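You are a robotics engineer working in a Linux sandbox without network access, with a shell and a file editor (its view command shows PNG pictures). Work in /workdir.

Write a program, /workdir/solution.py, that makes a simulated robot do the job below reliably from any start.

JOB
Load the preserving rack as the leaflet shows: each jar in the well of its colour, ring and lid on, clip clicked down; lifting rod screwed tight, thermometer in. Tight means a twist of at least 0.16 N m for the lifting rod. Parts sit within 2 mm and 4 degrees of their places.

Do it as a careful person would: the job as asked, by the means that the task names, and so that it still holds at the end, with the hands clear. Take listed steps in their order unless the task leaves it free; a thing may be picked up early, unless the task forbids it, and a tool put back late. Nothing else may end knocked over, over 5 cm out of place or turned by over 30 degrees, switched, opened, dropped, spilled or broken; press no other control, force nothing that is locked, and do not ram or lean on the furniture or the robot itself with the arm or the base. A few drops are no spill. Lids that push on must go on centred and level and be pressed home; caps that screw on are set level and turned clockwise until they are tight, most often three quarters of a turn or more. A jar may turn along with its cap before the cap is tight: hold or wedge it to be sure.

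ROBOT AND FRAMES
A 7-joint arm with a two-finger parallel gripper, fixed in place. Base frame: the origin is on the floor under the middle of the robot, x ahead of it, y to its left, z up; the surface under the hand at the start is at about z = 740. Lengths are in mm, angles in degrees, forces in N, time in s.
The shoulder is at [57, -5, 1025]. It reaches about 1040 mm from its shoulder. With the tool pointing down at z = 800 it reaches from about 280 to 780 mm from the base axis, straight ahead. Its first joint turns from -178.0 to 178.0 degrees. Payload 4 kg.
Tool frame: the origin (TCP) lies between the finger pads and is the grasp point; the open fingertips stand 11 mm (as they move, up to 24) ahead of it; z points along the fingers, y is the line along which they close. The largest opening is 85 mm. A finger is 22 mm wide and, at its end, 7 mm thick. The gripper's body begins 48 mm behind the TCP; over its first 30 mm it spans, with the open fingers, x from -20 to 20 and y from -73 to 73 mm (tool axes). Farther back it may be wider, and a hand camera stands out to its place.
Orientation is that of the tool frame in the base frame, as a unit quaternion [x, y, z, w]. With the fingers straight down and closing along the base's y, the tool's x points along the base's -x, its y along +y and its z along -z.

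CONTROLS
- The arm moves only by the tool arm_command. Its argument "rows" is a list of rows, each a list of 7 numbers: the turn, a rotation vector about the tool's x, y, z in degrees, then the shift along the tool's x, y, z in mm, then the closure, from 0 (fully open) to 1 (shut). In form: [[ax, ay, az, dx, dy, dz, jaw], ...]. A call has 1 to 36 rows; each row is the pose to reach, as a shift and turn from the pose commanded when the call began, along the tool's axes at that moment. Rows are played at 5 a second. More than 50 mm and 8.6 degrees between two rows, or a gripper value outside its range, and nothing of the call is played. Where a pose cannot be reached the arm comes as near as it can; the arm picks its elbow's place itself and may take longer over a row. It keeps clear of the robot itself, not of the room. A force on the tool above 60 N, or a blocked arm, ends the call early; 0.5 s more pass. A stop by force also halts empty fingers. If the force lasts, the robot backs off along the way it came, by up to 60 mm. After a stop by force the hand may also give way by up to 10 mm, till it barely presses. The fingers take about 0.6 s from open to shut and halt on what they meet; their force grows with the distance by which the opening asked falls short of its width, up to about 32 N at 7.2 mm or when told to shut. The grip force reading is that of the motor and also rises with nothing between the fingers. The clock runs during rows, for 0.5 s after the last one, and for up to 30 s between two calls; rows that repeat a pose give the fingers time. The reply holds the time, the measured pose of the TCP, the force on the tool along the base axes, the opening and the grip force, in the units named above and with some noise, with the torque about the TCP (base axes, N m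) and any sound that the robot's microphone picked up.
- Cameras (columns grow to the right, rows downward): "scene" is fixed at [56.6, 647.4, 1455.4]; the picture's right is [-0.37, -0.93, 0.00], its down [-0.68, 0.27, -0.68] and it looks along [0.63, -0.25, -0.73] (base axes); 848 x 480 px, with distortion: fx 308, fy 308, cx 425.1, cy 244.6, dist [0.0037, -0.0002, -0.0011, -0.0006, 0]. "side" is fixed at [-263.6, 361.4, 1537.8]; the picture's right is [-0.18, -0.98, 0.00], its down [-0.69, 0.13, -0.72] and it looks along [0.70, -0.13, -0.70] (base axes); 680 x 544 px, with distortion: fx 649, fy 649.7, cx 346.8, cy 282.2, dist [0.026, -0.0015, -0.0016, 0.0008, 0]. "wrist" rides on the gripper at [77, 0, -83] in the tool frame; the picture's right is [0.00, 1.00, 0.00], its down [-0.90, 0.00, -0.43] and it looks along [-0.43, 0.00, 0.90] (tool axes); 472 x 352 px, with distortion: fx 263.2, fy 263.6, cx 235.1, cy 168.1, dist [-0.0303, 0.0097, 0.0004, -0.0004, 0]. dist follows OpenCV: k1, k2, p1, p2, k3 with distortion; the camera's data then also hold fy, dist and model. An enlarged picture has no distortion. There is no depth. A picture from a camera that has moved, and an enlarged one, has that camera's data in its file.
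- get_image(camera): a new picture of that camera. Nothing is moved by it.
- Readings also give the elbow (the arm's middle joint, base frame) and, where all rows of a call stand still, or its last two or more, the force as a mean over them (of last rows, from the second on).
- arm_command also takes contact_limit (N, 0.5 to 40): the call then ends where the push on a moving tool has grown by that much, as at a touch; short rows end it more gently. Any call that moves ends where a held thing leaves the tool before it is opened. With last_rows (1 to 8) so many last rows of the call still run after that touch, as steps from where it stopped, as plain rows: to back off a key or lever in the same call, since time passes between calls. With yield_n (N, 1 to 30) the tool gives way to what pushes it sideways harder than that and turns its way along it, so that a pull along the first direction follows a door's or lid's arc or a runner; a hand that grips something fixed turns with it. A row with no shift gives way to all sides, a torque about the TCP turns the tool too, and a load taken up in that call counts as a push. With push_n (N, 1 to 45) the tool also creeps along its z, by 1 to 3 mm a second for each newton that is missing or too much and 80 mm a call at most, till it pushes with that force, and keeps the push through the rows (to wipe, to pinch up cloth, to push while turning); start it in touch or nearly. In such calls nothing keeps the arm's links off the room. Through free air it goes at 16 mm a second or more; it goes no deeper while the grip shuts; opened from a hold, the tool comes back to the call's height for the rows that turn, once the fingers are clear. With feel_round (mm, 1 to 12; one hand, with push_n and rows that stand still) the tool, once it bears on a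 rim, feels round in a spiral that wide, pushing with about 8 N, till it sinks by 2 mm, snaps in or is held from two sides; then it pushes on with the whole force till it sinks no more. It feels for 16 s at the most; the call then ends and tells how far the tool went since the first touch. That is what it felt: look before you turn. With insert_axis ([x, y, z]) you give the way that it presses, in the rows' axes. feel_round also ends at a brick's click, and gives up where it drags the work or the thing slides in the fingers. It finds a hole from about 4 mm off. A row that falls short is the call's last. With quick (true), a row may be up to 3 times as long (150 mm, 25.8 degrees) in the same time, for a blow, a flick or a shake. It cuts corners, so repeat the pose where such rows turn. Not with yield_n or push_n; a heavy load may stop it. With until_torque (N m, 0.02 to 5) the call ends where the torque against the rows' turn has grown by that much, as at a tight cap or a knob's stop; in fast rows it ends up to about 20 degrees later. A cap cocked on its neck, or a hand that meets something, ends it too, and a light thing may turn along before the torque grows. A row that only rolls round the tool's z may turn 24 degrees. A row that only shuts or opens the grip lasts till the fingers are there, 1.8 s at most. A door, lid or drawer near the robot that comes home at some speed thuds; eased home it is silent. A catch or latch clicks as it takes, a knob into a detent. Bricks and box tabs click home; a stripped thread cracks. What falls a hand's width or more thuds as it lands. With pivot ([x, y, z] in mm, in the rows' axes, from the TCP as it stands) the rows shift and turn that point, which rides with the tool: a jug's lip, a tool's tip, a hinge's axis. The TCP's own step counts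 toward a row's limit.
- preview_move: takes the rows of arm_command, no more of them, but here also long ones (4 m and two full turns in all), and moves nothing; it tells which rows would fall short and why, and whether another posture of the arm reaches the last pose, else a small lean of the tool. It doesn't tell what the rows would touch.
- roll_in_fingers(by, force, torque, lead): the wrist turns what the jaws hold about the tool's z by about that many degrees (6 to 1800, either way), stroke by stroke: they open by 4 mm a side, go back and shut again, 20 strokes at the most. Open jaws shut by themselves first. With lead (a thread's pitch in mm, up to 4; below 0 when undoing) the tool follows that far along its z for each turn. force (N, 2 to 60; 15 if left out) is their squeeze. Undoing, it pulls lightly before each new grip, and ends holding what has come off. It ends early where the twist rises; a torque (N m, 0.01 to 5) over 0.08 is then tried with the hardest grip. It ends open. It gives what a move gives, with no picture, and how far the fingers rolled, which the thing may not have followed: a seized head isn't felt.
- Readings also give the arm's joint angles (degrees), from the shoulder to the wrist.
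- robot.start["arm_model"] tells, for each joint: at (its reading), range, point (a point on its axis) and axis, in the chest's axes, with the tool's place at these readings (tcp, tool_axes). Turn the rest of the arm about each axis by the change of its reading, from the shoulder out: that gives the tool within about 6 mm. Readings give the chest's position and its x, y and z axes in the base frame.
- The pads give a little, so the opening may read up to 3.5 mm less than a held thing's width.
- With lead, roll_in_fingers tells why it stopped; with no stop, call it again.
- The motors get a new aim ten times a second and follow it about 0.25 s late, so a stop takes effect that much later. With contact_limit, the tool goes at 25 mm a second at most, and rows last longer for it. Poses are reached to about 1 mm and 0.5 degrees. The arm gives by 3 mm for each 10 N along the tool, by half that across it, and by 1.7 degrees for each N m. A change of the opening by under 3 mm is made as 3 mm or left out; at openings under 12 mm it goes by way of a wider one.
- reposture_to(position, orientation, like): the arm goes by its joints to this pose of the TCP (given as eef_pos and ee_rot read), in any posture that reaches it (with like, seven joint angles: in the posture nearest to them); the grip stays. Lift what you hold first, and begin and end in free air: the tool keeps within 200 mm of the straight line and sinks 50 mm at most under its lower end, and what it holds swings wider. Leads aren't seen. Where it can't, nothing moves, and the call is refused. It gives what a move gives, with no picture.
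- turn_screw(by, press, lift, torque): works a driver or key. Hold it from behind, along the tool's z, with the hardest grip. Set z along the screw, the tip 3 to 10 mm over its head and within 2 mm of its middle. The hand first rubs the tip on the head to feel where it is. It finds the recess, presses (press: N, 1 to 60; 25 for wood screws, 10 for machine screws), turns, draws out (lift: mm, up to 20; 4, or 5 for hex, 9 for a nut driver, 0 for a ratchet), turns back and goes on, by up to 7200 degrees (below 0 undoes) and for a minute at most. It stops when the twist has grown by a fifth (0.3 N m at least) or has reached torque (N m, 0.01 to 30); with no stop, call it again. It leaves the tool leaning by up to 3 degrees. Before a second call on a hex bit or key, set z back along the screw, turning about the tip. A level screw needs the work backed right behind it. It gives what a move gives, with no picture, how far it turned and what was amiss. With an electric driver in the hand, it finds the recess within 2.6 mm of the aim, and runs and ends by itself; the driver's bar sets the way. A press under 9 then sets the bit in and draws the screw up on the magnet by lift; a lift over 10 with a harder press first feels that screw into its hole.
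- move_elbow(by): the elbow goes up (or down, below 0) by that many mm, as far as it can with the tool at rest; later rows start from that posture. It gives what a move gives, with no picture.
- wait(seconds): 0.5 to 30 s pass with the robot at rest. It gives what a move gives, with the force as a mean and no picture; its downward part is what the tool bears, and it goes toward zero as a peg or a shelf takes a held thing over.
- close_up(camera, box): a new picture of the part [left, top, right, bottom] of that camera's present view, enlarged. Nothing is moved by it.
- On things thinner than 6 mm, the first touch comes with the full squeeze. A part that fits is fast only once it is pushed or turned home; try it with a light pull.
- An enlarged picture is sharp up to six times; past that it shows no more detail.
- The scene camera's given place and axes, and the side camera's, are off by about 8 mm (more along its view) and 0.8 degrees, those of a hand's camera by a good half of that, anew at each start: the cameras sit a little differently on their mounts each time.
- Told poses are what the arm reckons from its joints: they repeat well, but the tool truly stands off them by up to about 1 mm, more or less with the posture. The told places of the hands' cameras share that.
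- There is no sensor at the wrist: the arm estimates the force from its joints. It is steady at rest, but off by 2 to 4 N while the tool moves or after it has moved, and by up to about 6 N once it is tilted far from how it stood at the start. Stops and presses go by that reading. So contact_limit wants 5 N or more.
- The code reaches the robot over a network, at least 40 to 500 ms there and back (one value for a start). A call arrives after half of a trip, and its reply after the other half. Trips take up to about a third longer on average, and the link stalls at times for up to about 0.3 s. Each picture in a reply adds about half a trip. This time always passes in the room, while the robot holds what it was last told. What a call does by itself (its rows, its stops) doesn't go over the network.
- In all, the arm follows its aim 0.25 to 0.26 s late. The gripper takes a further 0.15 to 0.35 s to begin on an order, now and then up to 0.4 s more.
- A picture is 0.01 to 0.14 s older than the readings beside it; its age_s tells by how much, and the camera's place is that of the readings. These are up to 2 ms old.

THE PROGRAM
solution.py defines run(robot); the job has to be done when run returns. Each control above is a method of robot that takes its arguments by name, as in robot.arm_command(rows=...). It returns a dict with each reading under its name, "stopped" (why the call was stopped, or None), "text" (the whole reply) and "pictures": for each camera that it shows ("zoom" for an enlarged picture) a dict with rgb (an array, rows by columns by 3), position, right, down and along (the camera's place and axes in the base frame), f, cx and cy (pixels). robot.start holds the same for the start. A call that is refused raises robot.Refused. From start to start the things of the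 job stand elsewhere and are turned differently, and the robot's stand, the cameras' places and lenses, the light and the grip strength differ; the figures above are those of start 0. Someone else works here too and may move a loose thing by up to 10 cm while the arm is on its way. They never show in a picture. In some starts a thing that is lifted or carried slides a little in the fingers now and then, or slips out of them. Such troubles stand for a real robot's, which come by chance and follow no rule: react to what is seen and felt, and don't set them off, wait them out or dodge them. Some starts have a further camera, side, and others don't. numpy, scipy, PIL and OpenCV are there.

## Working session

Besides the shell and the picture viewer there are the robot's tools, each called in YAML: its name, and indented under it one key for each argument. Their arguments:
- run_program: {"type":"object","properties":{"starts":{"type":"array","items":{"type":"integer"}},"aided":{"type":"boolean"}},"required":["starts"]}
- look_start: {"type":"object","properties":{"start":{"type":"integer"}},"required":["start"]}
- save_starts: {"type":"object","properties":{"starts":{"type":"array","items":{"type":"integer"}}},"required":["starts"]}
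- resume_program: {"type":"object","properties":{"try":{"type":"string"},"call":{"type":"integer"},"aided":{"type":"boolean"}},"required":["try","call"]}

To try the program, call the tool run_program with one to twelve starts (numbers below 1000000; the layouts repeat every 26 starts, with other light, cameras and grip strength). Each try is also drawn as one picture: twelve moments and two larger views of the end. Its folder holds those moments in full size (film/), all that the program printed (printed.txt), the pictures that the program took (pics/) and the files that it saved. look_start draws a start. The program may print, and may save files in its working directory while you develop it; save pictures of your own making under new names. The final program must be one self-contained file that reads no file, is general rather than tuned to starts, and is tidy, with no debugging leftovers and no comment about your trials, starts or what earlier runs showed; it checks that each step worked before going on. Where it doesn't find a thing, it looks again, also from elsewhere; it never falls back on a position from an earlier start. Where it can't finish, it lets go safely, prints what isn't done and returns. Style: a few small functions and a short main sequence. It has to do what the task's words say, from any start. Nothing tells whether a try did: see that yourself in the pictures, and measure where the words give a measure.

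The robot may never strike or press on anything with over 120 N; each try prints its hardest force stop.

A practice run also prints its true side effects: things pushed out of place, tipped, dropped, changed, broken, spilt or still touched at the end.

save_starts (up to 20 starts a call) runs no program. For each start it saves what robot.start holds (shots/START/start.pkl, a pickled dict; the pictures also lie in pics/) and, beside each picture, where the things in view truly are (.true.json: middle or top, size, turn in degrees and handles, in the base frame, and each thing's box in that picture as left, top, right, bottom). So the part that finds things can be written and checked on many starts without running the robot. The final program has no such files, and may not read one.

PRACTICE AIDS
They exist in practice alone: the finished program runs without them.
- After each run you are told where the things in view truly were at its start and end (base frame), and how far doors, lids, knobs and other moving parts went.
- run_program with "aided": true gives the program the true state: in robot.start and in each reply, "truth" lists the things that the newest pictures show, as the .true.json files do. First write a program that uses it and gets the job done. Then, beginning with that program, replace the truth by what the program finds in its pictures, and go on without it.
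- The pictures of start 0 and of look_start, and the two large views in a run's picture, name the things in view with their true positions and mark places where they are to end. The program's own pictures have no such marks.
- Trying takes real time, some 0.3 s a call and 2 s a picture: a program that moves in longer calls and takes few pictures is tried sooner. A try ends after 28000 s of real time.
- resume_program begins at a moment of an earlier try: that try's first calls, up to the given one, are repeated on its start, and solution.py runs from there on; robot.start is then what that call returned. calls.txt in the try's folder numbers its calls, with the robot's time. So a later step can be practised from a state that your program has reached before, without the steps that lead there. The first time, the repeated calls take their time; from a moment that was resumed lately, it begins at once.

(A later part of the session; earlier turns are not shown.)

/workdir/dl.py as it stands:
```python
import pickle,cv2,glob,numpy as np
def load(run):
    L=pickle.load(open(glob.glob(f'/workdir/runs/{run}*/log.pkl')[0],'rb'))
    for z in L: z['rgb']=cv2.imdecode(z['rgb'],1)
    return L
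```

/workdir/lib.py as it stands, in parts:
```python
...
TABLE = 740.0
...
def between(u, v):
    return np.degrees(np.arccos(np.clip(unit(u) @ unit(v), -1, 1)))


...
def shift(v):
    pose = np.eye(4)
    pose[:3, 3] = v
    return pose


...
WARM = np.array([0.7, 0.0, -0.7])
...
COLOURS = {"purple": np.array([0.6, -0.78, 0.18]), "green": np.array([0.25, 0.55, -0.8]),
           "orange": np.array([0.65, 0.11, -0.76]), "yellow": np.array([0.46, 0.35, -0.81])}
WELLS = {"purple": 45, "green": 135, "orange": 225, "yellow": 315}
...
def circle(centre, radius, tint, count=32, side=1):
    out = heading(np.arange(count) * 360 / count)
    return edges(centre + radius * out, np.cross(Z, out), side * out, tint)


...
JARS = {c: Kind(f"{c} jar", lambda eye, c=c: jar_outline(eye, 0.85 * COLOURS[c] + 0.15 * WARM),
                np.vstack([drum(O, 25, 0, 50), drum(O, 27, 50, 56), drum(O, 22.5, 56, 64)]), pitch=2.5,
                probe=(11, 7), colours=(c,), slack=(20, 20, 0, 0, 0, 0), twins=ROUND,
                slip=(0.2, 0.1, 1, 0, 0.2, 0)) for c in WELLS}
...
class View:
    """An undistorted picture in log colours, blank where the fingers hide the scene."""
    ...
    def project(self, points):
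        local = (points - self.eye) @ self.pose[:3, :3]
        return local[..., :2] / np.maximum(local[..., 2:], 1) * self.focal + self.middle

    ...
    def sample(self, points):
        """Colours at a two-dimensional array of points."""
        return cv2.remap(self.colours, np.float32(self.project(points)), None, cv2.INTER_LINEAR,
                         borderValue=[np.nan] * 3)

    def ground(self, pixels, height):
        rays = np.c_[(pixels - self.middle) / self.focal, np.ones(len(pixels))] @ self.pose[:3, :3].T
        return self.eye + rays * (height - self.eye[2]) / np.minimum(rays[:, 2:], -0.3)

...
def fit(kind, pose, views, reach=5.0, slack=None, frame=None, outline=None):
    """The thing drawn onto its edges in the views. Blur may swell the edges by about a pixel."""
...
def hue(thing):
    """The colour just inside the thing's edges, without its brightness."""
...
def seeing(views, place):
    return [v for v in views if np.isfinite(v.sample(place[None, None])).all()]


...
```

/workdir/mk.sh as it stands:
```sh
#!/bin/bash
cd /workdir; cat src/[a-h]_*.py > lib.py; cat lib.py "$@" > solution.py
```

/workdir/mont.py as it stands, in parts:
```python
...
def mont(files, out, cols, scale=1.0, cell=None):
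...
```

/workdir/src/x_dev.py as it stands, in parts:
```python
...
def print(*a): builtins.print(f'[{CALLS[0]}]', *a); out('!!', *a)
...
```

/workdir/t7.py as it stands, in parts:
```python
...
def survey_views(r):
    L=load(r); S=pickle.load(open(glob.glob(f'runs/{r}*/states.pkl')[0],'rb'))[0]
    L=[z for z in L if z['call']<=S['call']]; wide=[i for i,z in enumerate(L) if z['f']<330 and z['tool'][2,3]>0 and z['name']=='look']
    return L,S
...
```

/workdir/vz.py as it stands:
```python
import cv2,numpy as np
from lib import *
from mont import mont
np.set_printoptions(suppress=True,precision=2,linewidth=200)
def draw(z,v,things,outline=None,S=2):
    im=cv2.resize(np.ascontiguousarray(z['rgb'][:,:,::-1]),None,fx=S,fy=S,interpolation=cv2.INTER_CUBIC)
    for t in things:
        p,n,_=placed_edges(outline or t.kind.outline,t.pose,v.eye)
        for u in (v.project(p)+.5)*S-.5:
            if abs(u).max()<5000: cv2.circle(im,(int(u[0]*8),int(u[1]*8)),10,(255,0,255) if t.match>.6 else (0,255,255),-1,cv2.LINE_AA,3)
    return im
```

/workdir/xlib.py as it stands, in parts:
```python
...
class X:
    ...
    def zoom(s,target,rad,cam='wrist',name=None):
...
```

```bash
cd /workdir && cat src/g_job.py src/x_run.py src/x_dev.py; cat dev.py xp.py smoke.sh lg.sh
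```

```text
# ---------------------------------------------------------------- the job

def lay_aside(bench, things):
    """Lays one of the things on free table, turned for the grasp that it needs next."""
    kind = things[0].kind
    first, then = {CLIP: (lying_clip_grasps, turning_clip_grasps), LID: (lid_grasps, lid_grasps)}.get(
        kind, (stick_grasps, head_grasps))
    targets = take_one(bench, things, first, lambda t: free_poses(bench, t, kind.rests[0], then))
    if targets:
        set_down(bench, targets)
    return bool(targets)


def make_room(bench, things):
    """Moves away what lies nearest to things that can't be taken."""
    others = [t for kind in (ROD, THERMOMETER, LID, CLIP) for t in bench.loose(kind)
              if t not in things and not is_upright(t)]
    gaps = {t: min(cKDTree(t.points).query(thing.points)[0].min() for thing in things) for t in others}
    if not any(gaps[t] < 70 and lay_aside(bench, [t]) for t in sorted(others, key=gaps.get)):
        raise Trouble(f"no {things[0].kind.name} can be taken")


def is_upright(thing):
    return thing.kind is not LID and between(thing.pose[:3, 2], Z) < 25


def in_stock(bench, kind):
    """The loose things of a kind; looks over the table again where none is known."""
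    if not bench.loose(kind):
        add_things(bench, kind, sweep(bench))
    if not bench.loose(kind):
        raise Trouble(f"no {kind.name} was found")
    return bench.loose(kind)


def fetch(bench, kind, grasps_of, target):
    while not take_one(bench, in_stock(bench, kind), grasps_of, lambda thing: [target]):
        make_room(bench, bench.loose(kind))
    return bench.held[0]


def confirm(bench, thing, target):
    """Looks at a thing that was let go and marks it as seated if it is."""
    look_again(bench, thing, (3, 3, 2, 3, 3, 5 * (len(thing.kind.twins) < 3)))
    tilt, high = between(thing.pose[:3, 2], Z), thing.place[2] - target[2, 3]
    if apart(thing.place, at(target)) > 3 or tilt > 5 or abs(high) > 4.5:
        raise Trouble(f"the {thing.kind.name} does not sit right")
    thing.seated = True


def on_jar(bench, colour, height, angle=0.0):
    jar = bench.of(JARS[colour])[0]
    return flat(jar.place + Z * height, bearing(bench.rack[:3, 0]) + angle)


def seat_jar(bench, colour):
    well = bench.rack @ shift(WELL_CIRCLE * heading(WELLS[colour]) + Z * 7)
    jar = fetch(bench, JARS[colour], jar_grasps, well)
    target = bring(bench, [well])
    if lower(bench, target, 16) > 10:
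        raise Trouble("the jar does not go into its well")
    let_go(bench, settled(bench, target))
    jar.seated = True
    bench.picture(jar.points)


def overhangs(bench, ring):
    return abs(ring.pose[:3, 0] @ bench.of(BOARD)[0].pose[:3, 0]) < 0.35


def turn_ring(bench):
    """Turns a ring on its rails, so that the fingers can reach down past its tab."""
    def crosswise(ring):
        return [about(ring.place, turn(Z * a)) @ ring.pose for a in (90, -90)]

    targets = take_one(bench, in_stock(bench, RING), lambda r: tab_grasps(r, 0, True), crosswise)
    if not targets:
        raise Trouble("no ring can be taken")
    arm, (ring, grasp) = bench.arm, bench.held
    target = ranked_targets(bench, ring, grasp, targets, arm.reading["joint angles"][6])[0][1]
    angle, start = turn_of(target @ inverse(ring.pose))[2], arm.pose
    arm.follow([about(ring.place, turn(Z * angle * s)) @ start for s in np.linspace(0, 1, 19)[1:]])
    arm.nudge(-Z * 3)
    let_go(bench, target)


def seat_ring(bench, colour):
    target = on_jar(bench, colour, 56, 0 if colour in ("purple", "yellow") else 180)
    if not any(overhangs(bench, ring) for ring in in_stock(bench, RING)):
        turn_ring(bench)
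    ready = [ring for ring in bench.loose(RING) if overhangs(bench, ring)]
    if not take_one(bench, ready, lambda r: tab_grasps(r, 7, False), lambda ring: [target]):
        raise Trouble("the ring can't be taken")
    ring = bench.held[0]
    hand = bring(bench, [target]) @ inverse(bench.arm.load.pose)
    for height in (22, 11, 0.8):
        bench.arm.line(raised(hand, height), 5)
    let_go(bench)
    confirm(bench, ring, target)


def seat_lid(bench, colour):
    target = on_jar(bench, colour, 58)
    lid = fetch(bench, LID, lid_grasps, target)
    target = bring(bench, [target])
    if lower(bench, target, 6) > 2.5:
        raise Trouble("the lid does not go on")
    bench.arm.nudge(-Z * 4)
    bench.arm.nudge(Z * 3)
    let_go(bench, settled(bench, target))
    confirm(bench, lid, target)


def stand_clip_up(bench):
    """Turns a clip from its side onto its feet; lays it handier first where that is needed."""
    clips = in_stock(bench, CLIP)
    targets = take_one(bench, clips, turning_clip_grasps, lambda c: free_poses(bench, c, CLIP.rests[1], hump_grasps))
    if targets:
        set_down(bench, targets)
    elif not lay_aside(bench, clips):
        make_room(bench, clips)


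def press_home(bench, place):
    """Presses straight down in steps till the snap is heard."""
    arm = bench.arm
    free = arm.reading["force"][2]
    for _ in range(12):
        arm.nudge((place - at(arm.pose)) * [0.7, 0.7, 0] - Z * 3.5)
        if "snap" in arm.reading["text"]:
            return True
        if arm.reading["force"][2] - free > 34:
            break
    return False


def seat_clip(bench, colour):
    target = on_jar(bench, colour, 63, 90)
    while not take_one(bench, list(filter(is_upright, in_stock(bench, CLIP))), hump_grasps, lambda clip: [target]):
        stand_clip_up(bench)
    arm, clip = bench.arm, bench.held[0]
    target = bring(bench, [target], 55)
    if lower(bench, target, 26) > 4:
        raise Trouble("the clip does not go over the lid")
    level = arm.pose
    snapped = press_home(bench, at(target @ inverse(arm.load.pose)))
    arm.nudge(Z * max(arm.reading["force"][2] - 3, 0) * 0.55)
    let_go(bench, target)
    if not snapped:
        raise Trouble("the clip did not click")
    clip.seated = True
    bench.picture(clip.points)


def insert_stick(bench, kind, target, depth):
    """Takes a stick by its head, turns it upright and lowers its tip `depth` into a hole."""
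    while not take_one(bench, in_stock(bench, kind), head_grasps, lambda stick: [target]):
        if not lay_aside(bench, bench.loose(kind)):
            make_room(bench, bench.loose(kind))
    target = bring(bench, [target], depth + 20)
    return target, lower(bench, target, depth)


def seat_rod(bench):
    arm = bench.arm
    target, high = insert_stick(bench, ROD, bench.rack @ shift(Z * (26 + 125 - 2.2)), 2.2)
    rod = bench.held[0]
    if high > 1.5:
        raise Trouble("the rod did not find its thread")
    arm.nudge(-Z * 4)
    let_go(bench, target)
    hand = tool(rod.place + Z * 9, radial(rod.place)[1])
    arm.opening = 50
    arm.travel(backed(hand), bench.obstacles())
    bench.picture(rod.points)
    arm.line(raised(hand, 25))
    arm.line(hand, contact_limit=8)
    for _ in range(6):
        text = arm.call("roll_in_fingers", by=720, force=15, torque=0.25, lead=1.5)["text"]
        if "rose to the torque" in text:
            break
    arm.grip(50)
    arm.line(backed(arm.pose))
    if "rose to the torque" not in text:
        raise Trouble("the rod did not come tight")
    rod.seated = True


def seat_thermometer(bench):
    target, high = insert_stick(bench, THERMOMETER, bench.rack @ shift(TUBE + Z * (107.5 - 45)), 45)
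    thermometer = bench.held[0]
    if high > 30:
        raise Trouble("the thermometer did not find its tube")
    let_go(bench)
    thermometer.seated = True
    bench.picture(thermometer.points)


def empty_hand(bench):
    """Puts back what the hand holds, or notes where it lost it, and draws the hand up."""
    arm = bench.arm
    if bench.held and not holds(arm, bench.held[1]):
        lose(bench, bench.held[0], at(arm.pose))
        arm.load = bench.held = None
    arm.nudge(Z * np.clip(TABLE + 170 - arm.pose[2, 3], 0, 70), step=10)
    if bench.held:
        set_down(bench, [bench.held[0].pose])


def recover(bench):
    empty_hand(bench)
    bench.arm.straighten()
    while bench.lost:
        search(bench, *bench.lost.pop())


def attempt(bench, step, *details):
    """Does a step, with new tries after any trouble; tells whether it got done."""
    for tries in range(6):
        try:
            if tries:
                recover(bench)
            step(bench, *details)
            return True
        except (Trouble, bench.arm.robot.Refused) as trouble:
            print(f"{step.__name__}: {trouble}")
    return False


def steps():
    """The leaflet's order."""
    others = ("green", "purple", "yellow")
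    return ([(seat_jar, c) for c in WELLS] + [(step, "orange") for step in (seat_ring, seat_lid, seat_clip)]
            + [(step, c) for step in (seat_ring, seat_lid, seat_clip) for c in others]
            + [(seat_rod,), (seat_thermometer,)])
def run(robot):
    bench = restore(Spy(robot), RESUME) if RESUME else Bench(Spy(robot))
    try:
        if not RESUME:
            if not attempt(bench, survey): raise Trouble('no survey')
            report(bench)
        for i, (step, *a) in list(enumerate(steps()))[FIRST:LAST]:
            STATES[i] = state(bench); out('STEP', i, step.__name__, *a)
            if not attempt(bench, step, *a): raise Trouble('gave up')
        STATES[i + 1] = state(bench)
    except Trouble as e: print('TROUBLE', e)
    except Exception as e: print('CRASH', repr(e)[:150]); out(traceback.format_exc())
    finally:
        dump(bench); pickle.dump(STATES, open('states.pkl', 'wb')); out('real', time.time() - T0)


# ================================================================ development wrapper
import pickle, time, traceback
np.set_printoptions(suppress=True, precision=1, linewidth=200)
LOG, PICS, T0 = [], [], time.time()
CALLS = [0]
def out(*a):
    with open('log.txt', 'a') as f: f.write(' '.join(map(str, (f'[{CALLS[0]}]', *a))) + '\n')
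def ps(pose):
    return f"{at(pose).round(1)} yaw {bearing(pose[:3,0] if abs(pose[2,0])<.9 else pose[:3,2]):.1f} tilt {between(pose[:3,2],Z):.1f}"
_view = View.__init__
def view_init(self, picture, hand, opening, correction):
    _view(self, picture, hand, opening, correction); self.n = len(PICS)
    z = {k: v for k, v in picture.items() if k != 'rgb'}
    z.update(rgb=cv2.imencode('.png', picture['rgb'])[1], tool=hand, width=opening, correction=correction, call=CALLS[0], name=traceback.extract_stack()[-3:][0].name, fits=[], truth=TRUTH[0]); PICS.append(z)
View.__init__ = view_init
TRUTH = [None]
class Spy:
    def __init__(s, r): s.r = r; s.start = r.start; s.Refused = r.Refused
    def __getattr__(s, n):
        def f(**k):
            CALLS[0] += 1
            r = getattr(s.r, n)(**k)
            if 'truth' in r: TRUTH[0] = r['truth']
            ex = ' | '.join(l for l in r['text'].split('\n') if not l.startswith(('time_s','eef_pos','ee_rot','force:','moment','width','gripper_force','joint','elbow','chest','truth','mean force','stopped','stops so','no fault')))
            if n == 'preview_move':
                if 'fall short' in ex: out('   preview', ex[ex.find('('):][:150])
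            elif n != 'close_up' and (r.get('stopped') or ex or n != 'arm_command' or VERBOSE):
                st = (r.get('stopped') or '').replace('the force on the tool changed by as much as was asked', 'TOUCH').split('; the commanded')[0]
                out('  ', n[:4], r.get('eef_pos'), 'F', r.get('force'), 'w', r.get('width'), st, ex[:200], r.get('joint angles') if n != 'arm_command' else '')
            return r
        return f
VERBOSE = False
def true_near(kind, p):
    name = kind.name.split()[-1]
    c = [t for t in TRUTH[0] or [] if t['name'].endswith(name)]
    if not c: return ''
    t = min(c, key=lambda t: apart(np.array(t['centre']), p))
    return f"TRUE {t['centre']} yaw {t['yaw']} tilt {t['tilt']} z {t['foot_top_z']}" if apart(np.array(t['centre']), p) < 80 else ''
def report(bench):
    out('correction', at(bench.correction), turn_of(bench.correction).round(2).tolist())
    for t in bench.things: out(' ', t.kind.name, ps(t.pose), f'm {t.match:.2f} v{len(t.views)}', true_near(t.kind, t.place)[:26])
def dump(bench):
    pickle.dump(PICS, open('log.pkl', 'wb'))
    pickle.dump(state(bench), open('state.pkl', 'wb'))
def state(bench):
    return dict(correction=bench.correction, table=bench.table, mount=bench.mount, lens={k: bench.lens[k] for k in ('f', 'cx', 'cy')}, things=[(t.kind.name, t.pose, t.seated) for t in bench.things], call=CALLS[0])

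_fit = fit
def fit(kind, pose, views, *a, **k):
    t = _fit(kind, pose, views, *a, **k)
    who = traceback.extract_stack()[-2].name
    if who not in ('locate', 'find_rack'):
        d = inverse(k.get('frame', a[2] if len(a) > 2 else level_frame(pose)))
        e = d @ t.pose @ inverse(pose) @ inverse(d)
        PICS[views[0].n]['fits'].append((kind.name, pose, t.pose, t.match))
        out(f'  {who} #{views[0].n} {kind.name} m {t.match:.2f} d', at(e), turn_of(e), ps(t.pose), true_near(kind, t.place) if len(views) == 1 else '')
    return t
_take = take
def take(bench, thing, grasp):
    h = thing.pose @ grasp.pose
    out('take', thing.kind.name, 'polar', to_polar(h, 0).round(), 'open', grasp.opening, 'cost', round(grasp.cost, 1), f't {time.time()-T0:.0f}')
    _take(bench, thing, grasp); out('  width', bench.arm.width)
_lower = lower
def lower(bench, target, *a):
    h = _lower(bench, target, *a); hand = target @ inverse(bench.arm.load.pose)
    out('  lower', to_polar(hand, 0).round(), 'err', at(bench.arm.pose) - at(hand), turn_of(inverse(hand) @ bench.arm.pose)); return h
STATES = {}
import builtins
def print(*a): builtins.print(f'[{CALLS[0]}]', *a); out('!!', *a)
_add = add_things
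def add_things(bench, kind, views):
    n = len(bench.things); _add(bench, kind, views)
    if len(STATES): out('  found', kind.name, [(ps(t.pose), round(t.match, 2)) for t in bench.things[n:]])
KINDS = {k.name: k for k in (*STOCK, RACK, LEAFLET)}
def restore(robot, s):
    b = Bench.__new__(Bench); b.arm = Arm(robot); b.lens = dict(s['lens'], rgb=np.zeros((352, 472, 3))); b.mount = s['mount']; b.correction = s['correction']; b.table = s['table']
    b.held = None; b.lost = []; b.things = [Thing(KINDS[n], p, seated=d) for n, p, d in s['things']]; CALLS[0] = s['call']; return b
"dev.py [RUN STEP] [LAST]: builds solution.py for a whole try or for a resume"
import sys,os,pickle,glob,base64,zlib
a=sys.argv[1:]; last=int(a.pop()) if len(a)%2 else 99
os.system('./mk.sh src/x_dev.py src/x_run.py')
with open('solution.py','a') as f:
    if a:
        d=glob.glob(f'runs/{a[0]}*')[0]; s=pickle.load(open(d+'/states.pkl','rb'))[int(a[1])]
        f.write(f"import base64\nRESUME=pickle.loads(base64.b64decode({base64.b64encode(pickle.dumps(s))}))\nFIRST,LAST={a[1]},{last}\n"); print('resume',os.path.basename(d),'call',s['call'])
    else: f.write(f'RESUME=None\nFIRST,LAST=0,{last}\n')
import sys,os,pickle,glob,base64
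os.system('./mk.sh src/x_dev.py src/x_t.py')
d=glob.glob(f'runs/{sys.argv[1]}*')[0]; s=pickle.load(open(d+'/states.pkl','rb'))[int(sys.argv[2])]
open('solution.py','a').write(f"import base64\nRESUME=pickle.loads(base64.b64decode({base64.b64encode(pickle.dumps(s))}))\n"); print(d,s['call'])
#!/bin/bash
mkdir -p /workdir/tmp/sm; cd /workdir/tmp/sm; rm -f log.txt; PYTHONPATH=/workdir:$PYTHONPATH python - <<'P'
import solution as S,mock,pickle
S.RESUME=pickle.load(open('/workdir/tmp/s12.pkl','rb')); S.FIRST,S.LAST=0,1
class M(mock.Mock):
    def close_up(s,**k): raise KeyError('smoke ok')
S.run(M(12,S))
P
#!/bin/bash
# lg.sh RUN from to
awk -v a=$2 -v b=$3 '{n=substr($1,2)+0; if(n>=a&&n<=b)print}' /workdir/runs/$1*/log.txt | sed -E 's/stopped in row/row/; s/   +/ /g; s/\[ +/[/g; s/  +/ /g; s/look_again/look/; s/ t [0-9]+$//; s/-0\. /0 /g; s/\. / /g; s/\.\]/]/g' | cut -c1-${4:-170}
```

View /workdir/start0/pics/000_side.png

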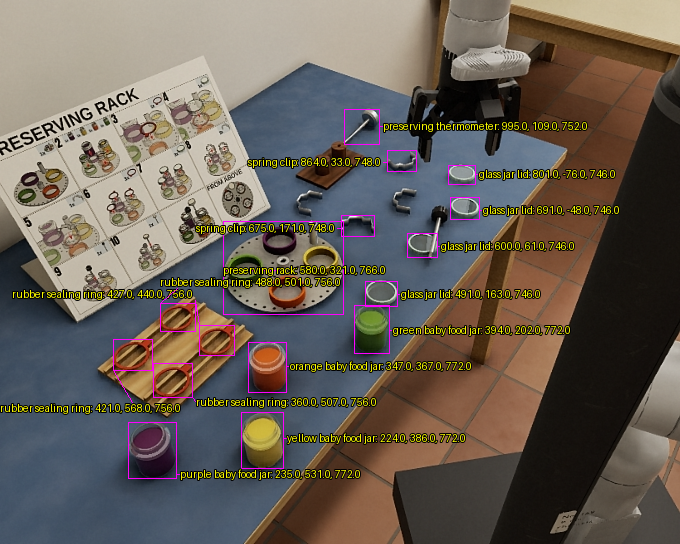

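```bash
cd /workdir && ls; ls runs; ls tmp | head -80; cat mock.py; cat src/x_t.py; cat t7.py; cat sh.py; nproc
```

```text
cal0.py
dev.py
dl.py
ed.py
g1.py
g2.py
g3.py
geo.py
head.txt
kin0.py
lay.py
lg.sh
lib.py
mk.sh
mock.py
mont.py
pics
runs
sh.py
shots
showlog.py
slides.py
smoke.sh
solution.py
src
start0
t1.py
t2.py
t3.py
t4.py
t5.py
t6.py
t7.py
tmp
vz.py
xlib.py
xp.py
003_start0
004_start0
005_start0
006_start0
007_start0
008_start0
009_start0
010_start0
011_start0
012_start0
013_start0
014_start0
015_start0
016_start12
017_start12
018_start12
019_start12
020_start12
021_start12
022_start12
023_start12
024_start1
024_start2
024_start3
024_start4
024_start5
024_start6
025_start1
025_start2
025_start3
025_start4
025_start5
025_start6
026_start4
cal0.npy
log.pkl
log.txt
m.png
m2.png
s12.pkl
sm
t.py
import pickle,numpy as np,json,cv2
from scipy.spatial.transform import Rotation as Rot
class Mock:
    class Refused(Exception): pass
    def __init__(s,n,S):
        s.S=S; s.start=pickle.load(open(f'/workdir/shots/{n}/start.pkl','rb')); s.start['truth']=json.load(open(f'/workdir/shots/{n}/pics/000_side.true.json'))['things']
        s.T=S.shift(s.start['eef_pos'])@S.turn(Rot.from_quat(s.start['ee_rot']).as_rotvec(degrees=True)); s.w=85; s.n=0
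    def rd(s):
        s.n+=1; q=s.S.wrist_angles(s.T) or (0,0,0,0)
        return {'eef_pos':list(s.T[:3,3]),'ee_rot':list(Rot.from_matrix(s.T[:3,:3]).as_quat()),'width':s.w,'stopped':None,'text':'','joint angles':[0,0,0,*np.round(q)],'force':[0,0,0]}
    def arm_command(s,rows,**k):
        assert 1<=len(rows)<=36; p=np.zeros(6)
        for r in rows:
            assert np.linalg.norm(r[3:6]-p[3:])<=50 and np.degrees((Rot.from_rotvec(p[:3],degrees=True).inv()*Rot.from_rotvec(r[:3],degrees=True)).magnitude())<=8.6,(r,p); p=np.array(r[:6])
        s.T=s.T@s.S.shift(p[3:])@s.S.turn(p[:3]); s.w=85*(1-rows[-1][6]); return s.rd()
    def preview_move(s,rows): return {'text':''}
    def reposture_to(s,position,orientation,like): s.T=s.S.shift(position)@s.S.turn(Rot.from_quat(orientation).as_rotvec(degrees=True)); return s.rd()
    def close_up(s,camera,box):
        assert 0<=box[0]<box[2]<=472 and 0<=box[1]<box[3]<=352,box
        return {'pictures':{'zoom':{'rgb':np.zeros((351,472,3),np.uint8)}}}
def run(robot):
    global VERBOSE
    bench = restore(Spy(robot), RESUME); arm = bench.arm
    try:
        ring = min(bench.loose(RING), key=lambda t: radial(t.place)[0])
        gs = [grasp_of(ring, pinch(ring.place - Z * 3, bearing(ring.pose[:3, 0]) + b, 0, 53), 64, 53) for b in (0, 180)]
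        g = ranked_grasps(bench, ring, gs)[0][1]
        arm.opening = 64; arm.travel(backed(ring.pose @ g.pose), bench.obstacles()); look_again(bench, ring)
        VERBOSE = True
        arm.line(ring.pose @ g.pose, contact_limit=8)
        for w in (51.5, 48, 44, 0):
            arm.grip(w); out(w, arm.reading['gripper_force']); bench.picture(ring.points)
            arm.nudge(Z * 15); bench.picture(ring.points + Z * 15); out(true_near(RING, ring.place)); arm.nudge(-Z * 15); arm.grip(60)
    except Exception: out(traceback.format_exc())
    dump(bench)
"offline: matches of the true and the best false things in a run's survey"
import sys,re; from vz import *; from dl import *; import lib
def survey_views(r):
    L=load(r); S=pickle.load(open(glob.glob(f'runs/{r}*/states.pkl')[0],'rb'))[0]
    L=[z for z in L if z['call']<=S['call']]; wide=[i for i,z in enumerate(L) if z['f']<330 and z['tool'][2,3]>0 and z['name']=='look']
    return L,S
if __name__=='__main__':
  kinds=[k for k in STOCK if any(a in k.name for a in sys.argv[1].split(','))]
  for r in sys.argv[2:]:
    L,S=survey_views(r); V=[View(z,z['tool'],z['width'],S['correction']) for z in L]
    T=[v for v,z in zip(V,L) if 380<np.linalg.norm(v.eye-v.ground(np.array([[236,175]]),740)[0])<440 and z['f']>300]
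    P={n:p for n,p,_ in S['things']}; leaf=Thing(LEAFLET,P['leaflet'])
    for v in T: v.hide(leaf.points)
    s=f'{r} {len(T)}'
    for k in kinds:
        f=locate(k,T,lambda p:depth_in(S['table'],p)>0 and apart(p,at(P['rack']))>100,STOCK[k])
        s+=f' | {k.name[:6]} '+' '.join(f'{t.match:.2f}' for t in f[:STOCK[k]+1])+(f' h{np.linalg.norm(hue(f[0])):.2f}' if f and 'jar' in k.name else '')
    print(s)
"sh.py RUN first last [cols] [S]: pictures with fits (yellow before, magenta after)"
import sys; from vz import *; from dl import *; import lib
L=load(sys.argv[1]); K={k.name:k for k in (*STOCK,RACK,LEAFLET)}
idx=[int(i) for i in sys.argv[2].split(',')] if ',' in sys.argv[2] else list(range(len(L)))[slice(*[int(x) if x else None for x in sys.argv[2].split(':')])]
ims=[]
for i in idx:
    z=L[i]; v=View(z,z['tool'],z['width'],z['correction'])
    im=draw(z,v,[Thing(K[n],p1,1) for n,p0,p1,m in z['fits'][:1]] if len(sys.argv)<6 else [],S=float(sys.argv[4]) if len(sys.argv)>4 else 1)
    cv2.putText(im,f"{i%len(L)} {z['name']} "+' '.join(f'{m:.2f}' for *_,m in z['fits']),(4,16),0,.55,(0,255,255),2); ims.append(im)
mont(ims,'tmp/m.png',int(sys.argv[3]) if len(sys.argv)>3 else 3,1)
2
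```

```bash
cd /workdir && ls pics runs/003_start0 runs/003_start0/pics | head -60; cat lib.py mk.sh vz.py dl.py | head -80; cat t3.py t4.py
```

```text
pics:

runs/003_start0:
calls.txt
film
film.png
pics
printed.txt
solution.py

runs/003_start0/pics:
000_scene.json
000_scene.png
000_side.json
000_side.png
000_wrist.json
000_wrist.png
001_zoom.json
001_zoom.png
002_zoom.json
002_zoom.png
003_zoom.json
003_zoom.png
004_zoom.json
004_zoom.png
005_zoom.json
005_zoom.png
006_zoom.json
006_zoom.png
007_zoom.json
007_zoom.png
008_zoom.json
008_zoom.png
009_zoom.json
009_zoom.png
010_zoom.json
010_zoom.png
011_zoom.json
011_zoom.png
"""Loads the preserving rack: jars, rings, lids, clips, lifting rod and thermometer.

Lengths are in mm and angles in degrees. A pose is a 4 x 4 matrix in the base frame.
"""
import itertools
from dataclasses import dataclass, field

import cv2
import numpy as np
from scipy.spatial import cKDTree
from scipy.spatial.transform import Rotation

TABLE = 740.0
X, Y, Z = np.eye(3)


class Trouble(Exception):
    """A step did not work."""


# ---------------------------------------------------------------- geometry

def unit(v):
    return v / np.maximum(np.linalg.norm(v, axis=-1, keepdims=True), 1e-9)


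def heading(angle):
    a = np.radians(angle)
    return np.stack([np.cos(a), np.sin(a), 0 * a], -1)


def bearing(v):
    return np.degrees(np.arctan2(v[1], v[0]))


def wrap(angle, period=360):
    return (angle + period / 2) % period - period / 2


def between(u, v):
    return np.degrees(np.arccos(np.clip(unit(u) @ unit(v), -1, 1)))


def apart(p, q):
    """Distance as seen from above."""
    return np.linalg.norm((p - q)[..., :2], axis=-1)


def shift(v):
    pose = np.eye(4)
    pose[:3, 3] = v
    return pose


def turn(vector):
    pose = np.eye(4)
    pose[:3, :3] = Rotation.from_rotvec(np.array(vector, float), degrees=True).as_matrix()
    return pose


def turn_of(pose):
    return Rotation.from_matrix(pose[:3, :3]).as_rotvec(degrees=True)


def swing(u, v):
    """The least turn that takes direction u to direction v."""
    return turn(unit(np.cross(u, v)) * between(u, v))


def at(pose):
    return pose[:3, 3]


def carry(pose, points):
    return np.asarray(points, float) @ pose[:3, :3].T + at(pose)


def flat(place, angle=0.0):
    return shift(place) @ turn(Z * angle)

from vz import *; from dl import *; import time, lib, pickle, mock, solution as S
L=load('017'); V=[S.View(z,z['tool'],z['width'],np.eye(4)) for z in L]
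sub=lambda n:[v for v,z in zip(V,L) if z['name']==n]
b=S.Bench(mock.Mock(12,S)); b.table=table_outline(sub('wide')+sub('tile')); cal=iter(sub('cal')); b.look=lambda *a,**k:[v for v in [next(cal,None)] if v]
views=sub('tile'); S.find_rack(b,views)
for k in S.STOCK: S.add_things(b,k,views)
pickle.dump(S.state(b),open('tmp/s12.pkl','wb'))
"dry run of the planning with a mock robot"
import sys,pickle,time,os,mock,numpy as np, solution as S
def dry(s,n=12,verbose=True):
    m=mock.Mock(n,S); b=S.restore(m,s); b.arm.straighten()
    S.look_again=lambda *a:0; S.regauge=lambda b:0; S.holds=lambda *a:True; b.picture=lambda *a:None; S.confirm=lambda b,t,*a:setattr(t,'seated',True); S.press_home=lambda *a:True
    m.roll_in_fingers=lambda **k:{'text':'rose to the torque'}
    S.out=lambda *a:print(*a) if verbose and a[0] in('take','STEP','  lower') else 0
    for step,*a in S.steps():
        S.out('STEP',step.__name__,*a); step(b,*a)
if __name__=='__main__': dry(pickle.load(open('tmp/s12.pkl','rb')))
```

```bash
cd /workdir && cat mk.sh vz.py dl.py mont.py; python - <<'P'
import glob,cv2
for f in sorted(glob.glob('runs/003_start0/pics/*zoom.png')): print(f, cv2.imread(f).shape)
P
for r in 004 005 006; do ls runs/${r}_start0/pics | grep png | wc -l; done
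```

```text
#!/bin/bash
cd /workdir; cat src/[a-h]_*.py > lib.py; cat lib.py "$@" > solution.py
import cv2,numpy as np
from lib import *
from mont import mont
np.set_printoptions(suppress=True,precision=2,linewidth=200)
def draw(z,v,things,outline=None,S=2):
    im=cv2.resize(np.ascontiguousarray(z['rgb'][:,:,::-1]),None,fx=S,fy=S,interpolation=cv2.INTER_CUBIC)
    for t in things:
        p,n,_=placed_edges(outline or t.kind.outline,t.pose,v.eye)
        for u in (v.project(p)+.5)*S-.5:
            if abs(u).max()<5000: cv2.circle(im,(int(u[0]*8),int(u[1]*8)),10,(255,0,255) if t.match>.6 else (0,255,255),-1,cv2.LINE_AA,3)
    return im
import pickle,cv2,glob,numpy as np
def load(run):
    L=pickle.load(open(glob.glob(f'/workdir/runs/{run}*/log.pkl')[0],'rb'))
    for z in L: z['rgb']=cv2.imdecode(z['rgb'],1)
    return L
import sys, cv2, numpy as np
def mont(files, out, cols, scale=1.0, cell=None):
    ims=[cv2.imread(f) if isinstance(f,str) else f for f in files]
    ims=[i for i in ims if i is not None]
    def rs(i):
        s=scale if cell is None else min(cell[0]/i.shape[1],cell[1]/i.shape[0])
        return cv2.resize(i,None,fx=s,fy=s,interpolation=cv2.INTER_AREA if s<1 else cv2.INTER_CUBIC)
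    ims=[rs(i) for i in ims]
    h=max(i.shape[0] for i in ims); w=max(i.shape[1] for i in ims)
    rows=(len(ims)+cols-1)//cols
    M=np.zeros((rows*h,cols*w,3),np.uint8)
    for k,i in enumerate(ims):
        M[(k//cols)*h:(k//cols)*h+i.shape[0],(k%cols)*w:(k%cols)*w+i.shape[1]]=i
    cv2.imwrite(out,M)
if __name__=='__main__':
    mont(sys.argv[4:],sys.argv[1],int(sys.argv[2]),float(sys.argv[3]))
runs/003_start0/pics/001_zoom.png (545, 680, 3)
runs/003_start0/pics/002_zoom.png (545, 680, 3)
runs/003_start0/pics/003_zoom.png (545, 680, 3)
runs/003_start0/pics/004_zoom.png (545, 680, 3)
runs/003_start0/pics/005_zoom.png (545, 680, 3)
runs/003_start0/pics/006_zoom.png (545, 680, 3)
runs/003_start0/pics/007_zoom.png (545, 680, 3)
runs/003_start0/pics/008_zoom.png (545, 680, 3)
runs/003_start0/pics/009_zoom.png (545, 680, 3)
runs/003_start0/pics/010_zoom.png (545, 680, 3)
runs/003_start0/pics/011_zoom.png (545, 680, 3)
3
13
20
```

```bash
cd /workdir && python mont.py tmp/m.png 4 0.45 runs/003_start0/pics/0{01,02,03,04,05,06,07,08,09,10,11}_zoom.png
```

```text
(no output)
```

View /workdir/tmp/m.png

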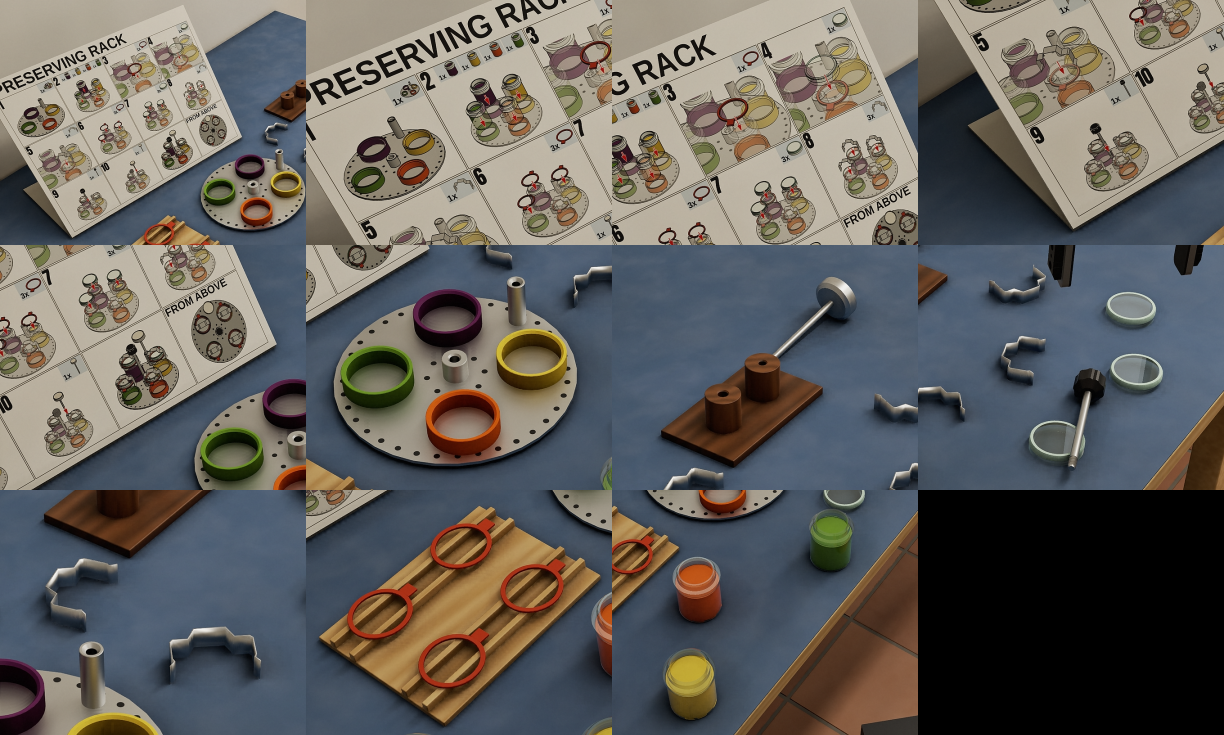

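```bash
cd /workdir && cat > t8.py <<'P'
"offline: the survey views of each jar, with the hue inside"
import sys,json; from t7 import *
def truth(n): 
    T={}
    for c in ('side','scene'):
        for f in glob.glob(f'shots/{n%26}/pics/000_{c}.true.json'):
            for t in json.load(open(f))['things']: T[(t['name'],tuple(np.round(np.array(t['centre'])/20)))]=t
    return list(T.values())
def tiles(r):
    L,S=survey_views(r); V=[View(z,z['tool'],z['width'],S['correction']) for z in L]
    return S,[(v,z) for v,z in zip(V,L) if 380<np.linalg.norm(v.eye-v.ground(np.array([[236,175]]),740)[0])<440 and z['f']>300]
if __name__=='__main__':
  ims=[]
  for r in sys.argv[1:]:
    S,T=tiles(r); n=int(r.split('start')[1])
    for c in WELLS:
        t=[t for t in truth(n) if t['name'].startswith(c)][0]; p=np.array(t['centre'])*[1,1,0]+Z*TABLE
        vs=[(v,z) for v,z in T if seeing([v],p+Z*30)]
        vs.sort(key=lambda vz:np.linalg.norm(vz[0].project(p+Z*30)-[236,176]))
        for v,z in (vs*2)[:2]:
            u=v.project(p+Z*30); im=cv2.getRectSubPix(np.ascontiguousarray(z['rgb'][:,:,::-1]),(110,110),tuple(map(float,u)))
            im=cv2.resize(im,None,fx=1.4,fy=1.4); m=fit(JARS[c],shift(p),[v],3)
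            cv2.putText(im,f'{m.match:.2f} {np.linalg.norm(hue(m)):.2f}',(2,12),0,.45,(255,255,255),1); ims.append(im)
  mont(ims,'tmp/m.png',8,1)
P
python t8.py 025_start1 025_start2 025_start3 025_start4 025_start5 025_start6
```

```text
(no output)
```

View /workdir/tmp/m.png

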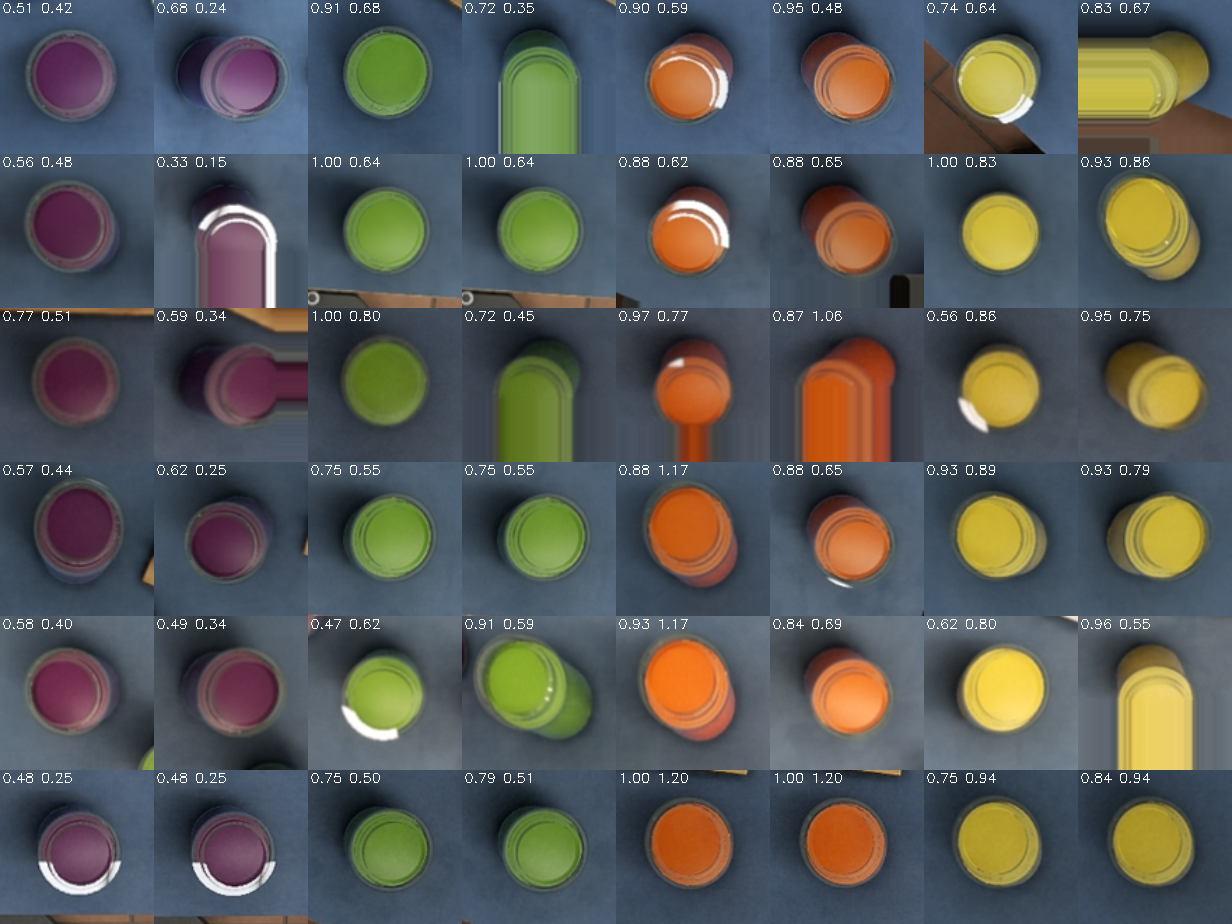

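```bash
cd /workdir && cat > t9.py <<'P'
import sys,json; from t8 import *
def chroma(c): return c-c.mean(-1,keepdims=True)
for r in sys.argv[1:]:
    S,T=tiles(r); n=int(r.split('start')[1])
    tab=np.nanmedian(np.vstack([chroma(v.colours[::8,::8]).reshape(-1,3) for v,z in T]),0)
    s=f'{r} table {tab} '
    for c in WELLS:
        t=[t for t in truth(n) if t['name'].startswith(c)][0]; p=np.array(t['centre'])*[1,1,0]+Z*TABLE
        pts=np.vstack([circle(p+Z*50,r_,Z,8)[:,:3] for r_ in (5,10,14)])
        h=np.nanmedian(np.vstack([chroma(v.sample(pts[None])[0]) for v,z in T]),0)
        s+=f'| {c[0]} {h} {between(h,COLOURS[c]):.0f} '
    print(s)
import pickle
for n in range(26):
    p=pickle.load(open(f'shots/{n}/start.pkl','rb'))['pictures']['wrist']; c=np.log(cv2.GaussianBlur(np.float32(p['rgb']),(0,0),.6)+12)
    w=(c@WARM); sel=w<np.percentile(w,40); print(n,np.median(chroma(c)[sel],0),np.percentile(w,[5,20,40]),np.median(p['rgb'][sel],0),end=' ;; ' if n%2==0 else '\n')
P
python t9.py 025_start1 025_start2 025_start3 025_start4 025_start5 025_start6
```

```text
025_start1 table [-0.23  0.    0.23] | p [ 0.17 -0.31  0.14] 15 | g [ 0.1   0.43 -0.53] 8 | o [ 0.56  0.04 -0.6 ] 4 | y [ 0.24  0.2  -0.44] 1 
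025_start2 table [-0.17  0.01  0.16] | p [ 0.25 -0.32  0.08] 0 | g [ 0.11  0.35 -0.47] 4 | o [ 0.63  0.05 -0.68] 4 | y [ 0.39  0.3  -0.69] 0 
025_start3 table [-0.11 -0.01  0.12] | p [ 0.32 -0.37  0.04] 7 | g [ 0.2  0.4 -0.6] 1 | o [ 0.71  0.03 -0.74] 6 | y [ 0.43  0.28 -0.71] 3 
025_start4 table [-0.17  0.01  0.16] | p [ 0.27 -0.33  0.07] 2 | g [ 0.11  0.35 -0.46] 4 | o [ 0.74  0.09 -0.85] 2 | y [ 0.41  0.3  -0.71] 1 
025_start5 table [-0.09  0.01  0.08] | p [ 0.33 -0.34  0.01] 11 | g [ 0.21  0.39 -0.6 ] 3 | o [ 0.72  0.12 -0.84] 0 | y [ 0.37  0.23 -0.6 ] 3 
025_start6 table [-0.18  0.    0.18] | p [ 0.17 -0.23  0.06] 1 | g [ 0.12  0.38 -0.49] 5 | o [ 0.72  0.08 -0.8 ] 3 | y [ 0.41  0.3  -0.7 ] 1 
0 [-0.15  0.01  0.15] [-0.23 -0.21 -0.01] [ 99. 118. 138.] ;; 1 [-0.25  0.    0.25] [-0.37 -0.35 -0.33] [ 76. 101. 134.]
2 [-0.18  0.01  0.17] [-0.27 -0.25 -0.21] [ 71.  89. 107.] ;; 3 [-0.12 -0.01  0.13] [-0.2  -0.18  0.08] [ 81.  92. 107.]
4 [-0.18  0.01  0.17] [-0.27 -0.25 -0.15] [ 86. 108. 130.] ;; 5 [-0.1   0.01  0.09] [-0.16 -0.14 -0.08] [113. 128. 141.]
6 [-0.19  0.    0.19] [-0.29 -0.27 -0.03] [ 82. 101. 124.] ;; 7 [-0.17  0.01  0.17] [-0.26 -0.24 -0.21] [101. 124. 149.]
8 [-0.12 -0.    0.13] [-0.2  -0.17 -0.15] [ 83.  96. 112.] ;; 9 [-0.14 -0.    0.14] [-0.22 -0.2  -0.17] [ 86. 100. 118.]
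10 [-0.17  0.02  0.16] [-0.26 -0.23 -0.21] [ 98. 122. 142.] ;; 11 [-0.14 -0.01  0.15] [-0.23 -0.2  -0.16] [ 86. 100. 121.]
12 [-0.14  0.01  0.13] [-0.22 -0.19  0.08] [ 97. 116. 132.] ;; 13 [-0.26  0.02  0.24] [-0.37 -0.35 -0.22] [ 82. 113. 145.]
14 [-0.1  -0.01  0.11] [-0.17 -0.15 -0.11] [ 89. 100. 114.] ;; 15 [-0.21  0.01  0.2 ] [-0.31 -0.29 -0.26] [ 80. 102. 128.]
16 [-0.17 -0.02  0.19] [-0.27 -0.25 -0.23] [ 82.  98. 124.] ;; 17 [-0.19  0.    0.19] [-0.29 -0.27 -0.24] [ 83. 104. 128.]
18 [-0.17 -0.    0.17] [-0.27 -0.24 -0.18] [ 99. 120. 146.] ;; 19 [-0.17  0.    0.17] [-0.26 -0.24 -0.22] [ 99. 120. 145.]
20 [-0.15  0.01  0.15] [-0.24 -0.21 -0.18] [ 93. 112. 133.] ;; 21 [-0.17  0.01  0.16] [-0.24 -0.22 -0.21] [ 83. 101. 119.]
22 [-0.15  0.01  0.15] [-0.24 -0.21  0.11] [105. 125. 144.] ;; 23 [-0.15  0.    0.15] [-0.23 -0.21 -0.18] [ 86. 102. 119.]
24 [-0.25  0.    0.25] [-0.39 -0.35 -0.26] [ 76. 102. 135.] ;; 25 [-0.13 -0.02  0.15] [-0.21 -0.19 -0.17] [ 86.  99. 119.]
```

```bash
cd /workdir && ./lg.sh 025_start6 0 200 150 | head -30; python - <<'P'
from vz import *; from dl import *
L=load('025_start6')
print([(i,z['call'],round(z['f'])) for i,z in enumerate(L) if z['call']<200])
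P
```

```text
[1] repo [510.1, 12.3, 1029.7] F [0.2, 1.5, 0.1] w 85.2 [0.0, 20.4, -1.9, 84.3, 0.6, 75.3, -0.3]
[82] !! survey: the rack was not seen clearly
[84] repo [410.4, 282.5, 1030.4] F [0.3, 1.0, -1.1] w 85.2 [36.9, 20.2, -2.6, 84.5, 1.1, 75.0, -0.9]
[85] repo [410.4, 282.6, 1030.2] F [0.3, 1.0, -0.8] w 85.2 [37.0, 20.3, -2.6, 84.5, 1.1, 75.0, -0.9]
[169] correction [7.2 3.2 -4.3] [0.13, -0.14, 0.03]
[169] rack [600.9 318 740 ] yaw 44.9 tilt 0.0 m 0.83 v5 TRUE [601.0, 318.0, 766.0]
[169] leaflet [690.7 540.1 740 ] yaw 40.7 tilt 0.0 m 1.00 v4 
[169] ring board [478.8 531 740 ] yaw 128.6 tilt 0.0 m 0.98 v4 
[169] stand [884 216.4 740 ] yaw 124.8 tilt 0.0 m 0.98 v5 
[169] purple jar [405 273.6 740 ] yaw 0.0 tilt 0.0 m 0.59 v3 TRUE [405.0, 273.0, 772.0]
[169] green jar [306.4 393.5 740 ] yaw 0.0 tilt 0.0 m 0.80 v2 TRUE [306.0, 393.0, 772.0]
[169] orange jar [420.2 400.1 740 ] yaw 0.0 tilt 0.0 m 0.95 v5 TRUE [420.0, 400.0, 772.0]
[169] yellow jar [238.4 513.5 740 ] yaw 0.0 tilt 0.0 m 0.87 v4 TRUE [238.0, 513.0, 772.0]
[169] lifting rod [744 -0.6 756.4] yaw -59.1 tilt 83.9 m 0.94 v2 
[169] thermometer [959.7 71.7 762.8] yaw -15.9 tilt 78.5 m 0.88 v2 TRUE [912.0, 85.0, 752.0] 
[169] ring [412.7 544.7 755 ] yaw -51.1 tilt 0.0 m 0.87 v5 TRUE [416.0, 540.0, 756.0]
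[169] ring [539.1 524.4 755 ] yaw -51.8 tilt 0.0 m 0.86 v4 TRUE [542.0, 520.0, 756.0]
[169] ring [479.8 598.5 755 ] yaw -51.8 tilt 0.0 m 0.81 v5 TRUE [483.0, 594.0, 756.0]
[169] ring [471.9 470.6 755 ] yaw -51.8 tilt 0.0 m 0.78 v4 TRUE [475.0, 466.0, 756.0]
[169] lid [773.3 33 740 ] yaw 0.0 tilt 0.0 m 0.97 v3 TRUE [774.0, 33.0, 746.0] 
[169] lid [758.2 145.7 740 ] yaw 0.0 tilt 0.0 m 0.92 v5 TRUE [758.0, 146.0, 746.0]
[169] lid [484 198.7 740 ] yaw 0.0 tilt 0.0 m 0.91 v2 TRUE [484.0, 199.0, 746.0]
[169] lid [669.1 -19.7 740 ] yaw 0.0 tilt 0.0 m 0.82 v2 TRUE [669.0, -20.0, 746.0]
[169] clip [612.1 47.1 748 ] yaw 156.7 tilt 90.0 m 0.99 v3 
[169] clip [827.4 80.6 748 ] yaw -39.7 tilt 90.0 m 0.98 v5 TRUE [827.0, 80.0, 748.0] 
[169] clip [636.9 157.4 748 ] yaw 29.5 tilt 90.0 m 0.95 v4 TRUE [637.0, 157.0, 748.0]
[169] clip [930.4 374.4 748 ] yaw -116.3 tilt 90.0 m 0.92 v2 
[169] STEP 0 seat_jar purple
[169] take purple jar polar [440 38 792 0 0 7] open 74 cost 0.0
[172] look #55 purple jar m 0.65 d [-0.2 -0.1 0 ] [0 0 0] [404.8 273.5 740 ] yaw 0.0 tilt 0.0 TRUE [405.0, 273.0, 772.0] yaw -78.0 tilt 0 z [740.0, 80
[(0, 4, 257), (1, 7, 257), (2, 10, 257), (3, 13, 257), (4, 16, 257), (5, 19, 407), (6, 22, 405), (7, 25, 409), (8, 28, 400), (9, 31, 398), (10, 34, 402), (11, 37, 402), (12, 40, 402), (13, 43, 396), (14, 46, 409), (15, 49, 406), (16, 52, 411), (17, 55, 409), (18, 58, 408), (19, 61, 410), (20, 64, 519), (21, 67, 516), (22, 70, 464), (23, 73, 410), (24, 76, 414), (25, 79, 412), (26, 82, 464), (27, 88, 257), (28, 91, 257), (29, 94, 257), (30, 97, 257), (31, 100, 257), (32, 103, 411), (33, 106, 411), (34, 109, 411), (35, 112, 404), (36, 115, 405), (37, 118, 405), (38, 121, 404), (39, 124, 404), (40, 127, 404), (41, 130, 411), (42, 133, 415), (43, 136, 415), (44, 139, 415),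 (45, 142, 417), (46, 145, 413), (47, 148, 415), (48, 151, 522), (49, 154, 519), (50, 157, 471), (51, 160, 418), (52, 163, 420), (53, 166, 418), (54, 169, 474), (55, 172, 756), (56, 180, 453), (57, 186, 756), (58, 189, 755), (59, 197, 451)]
```

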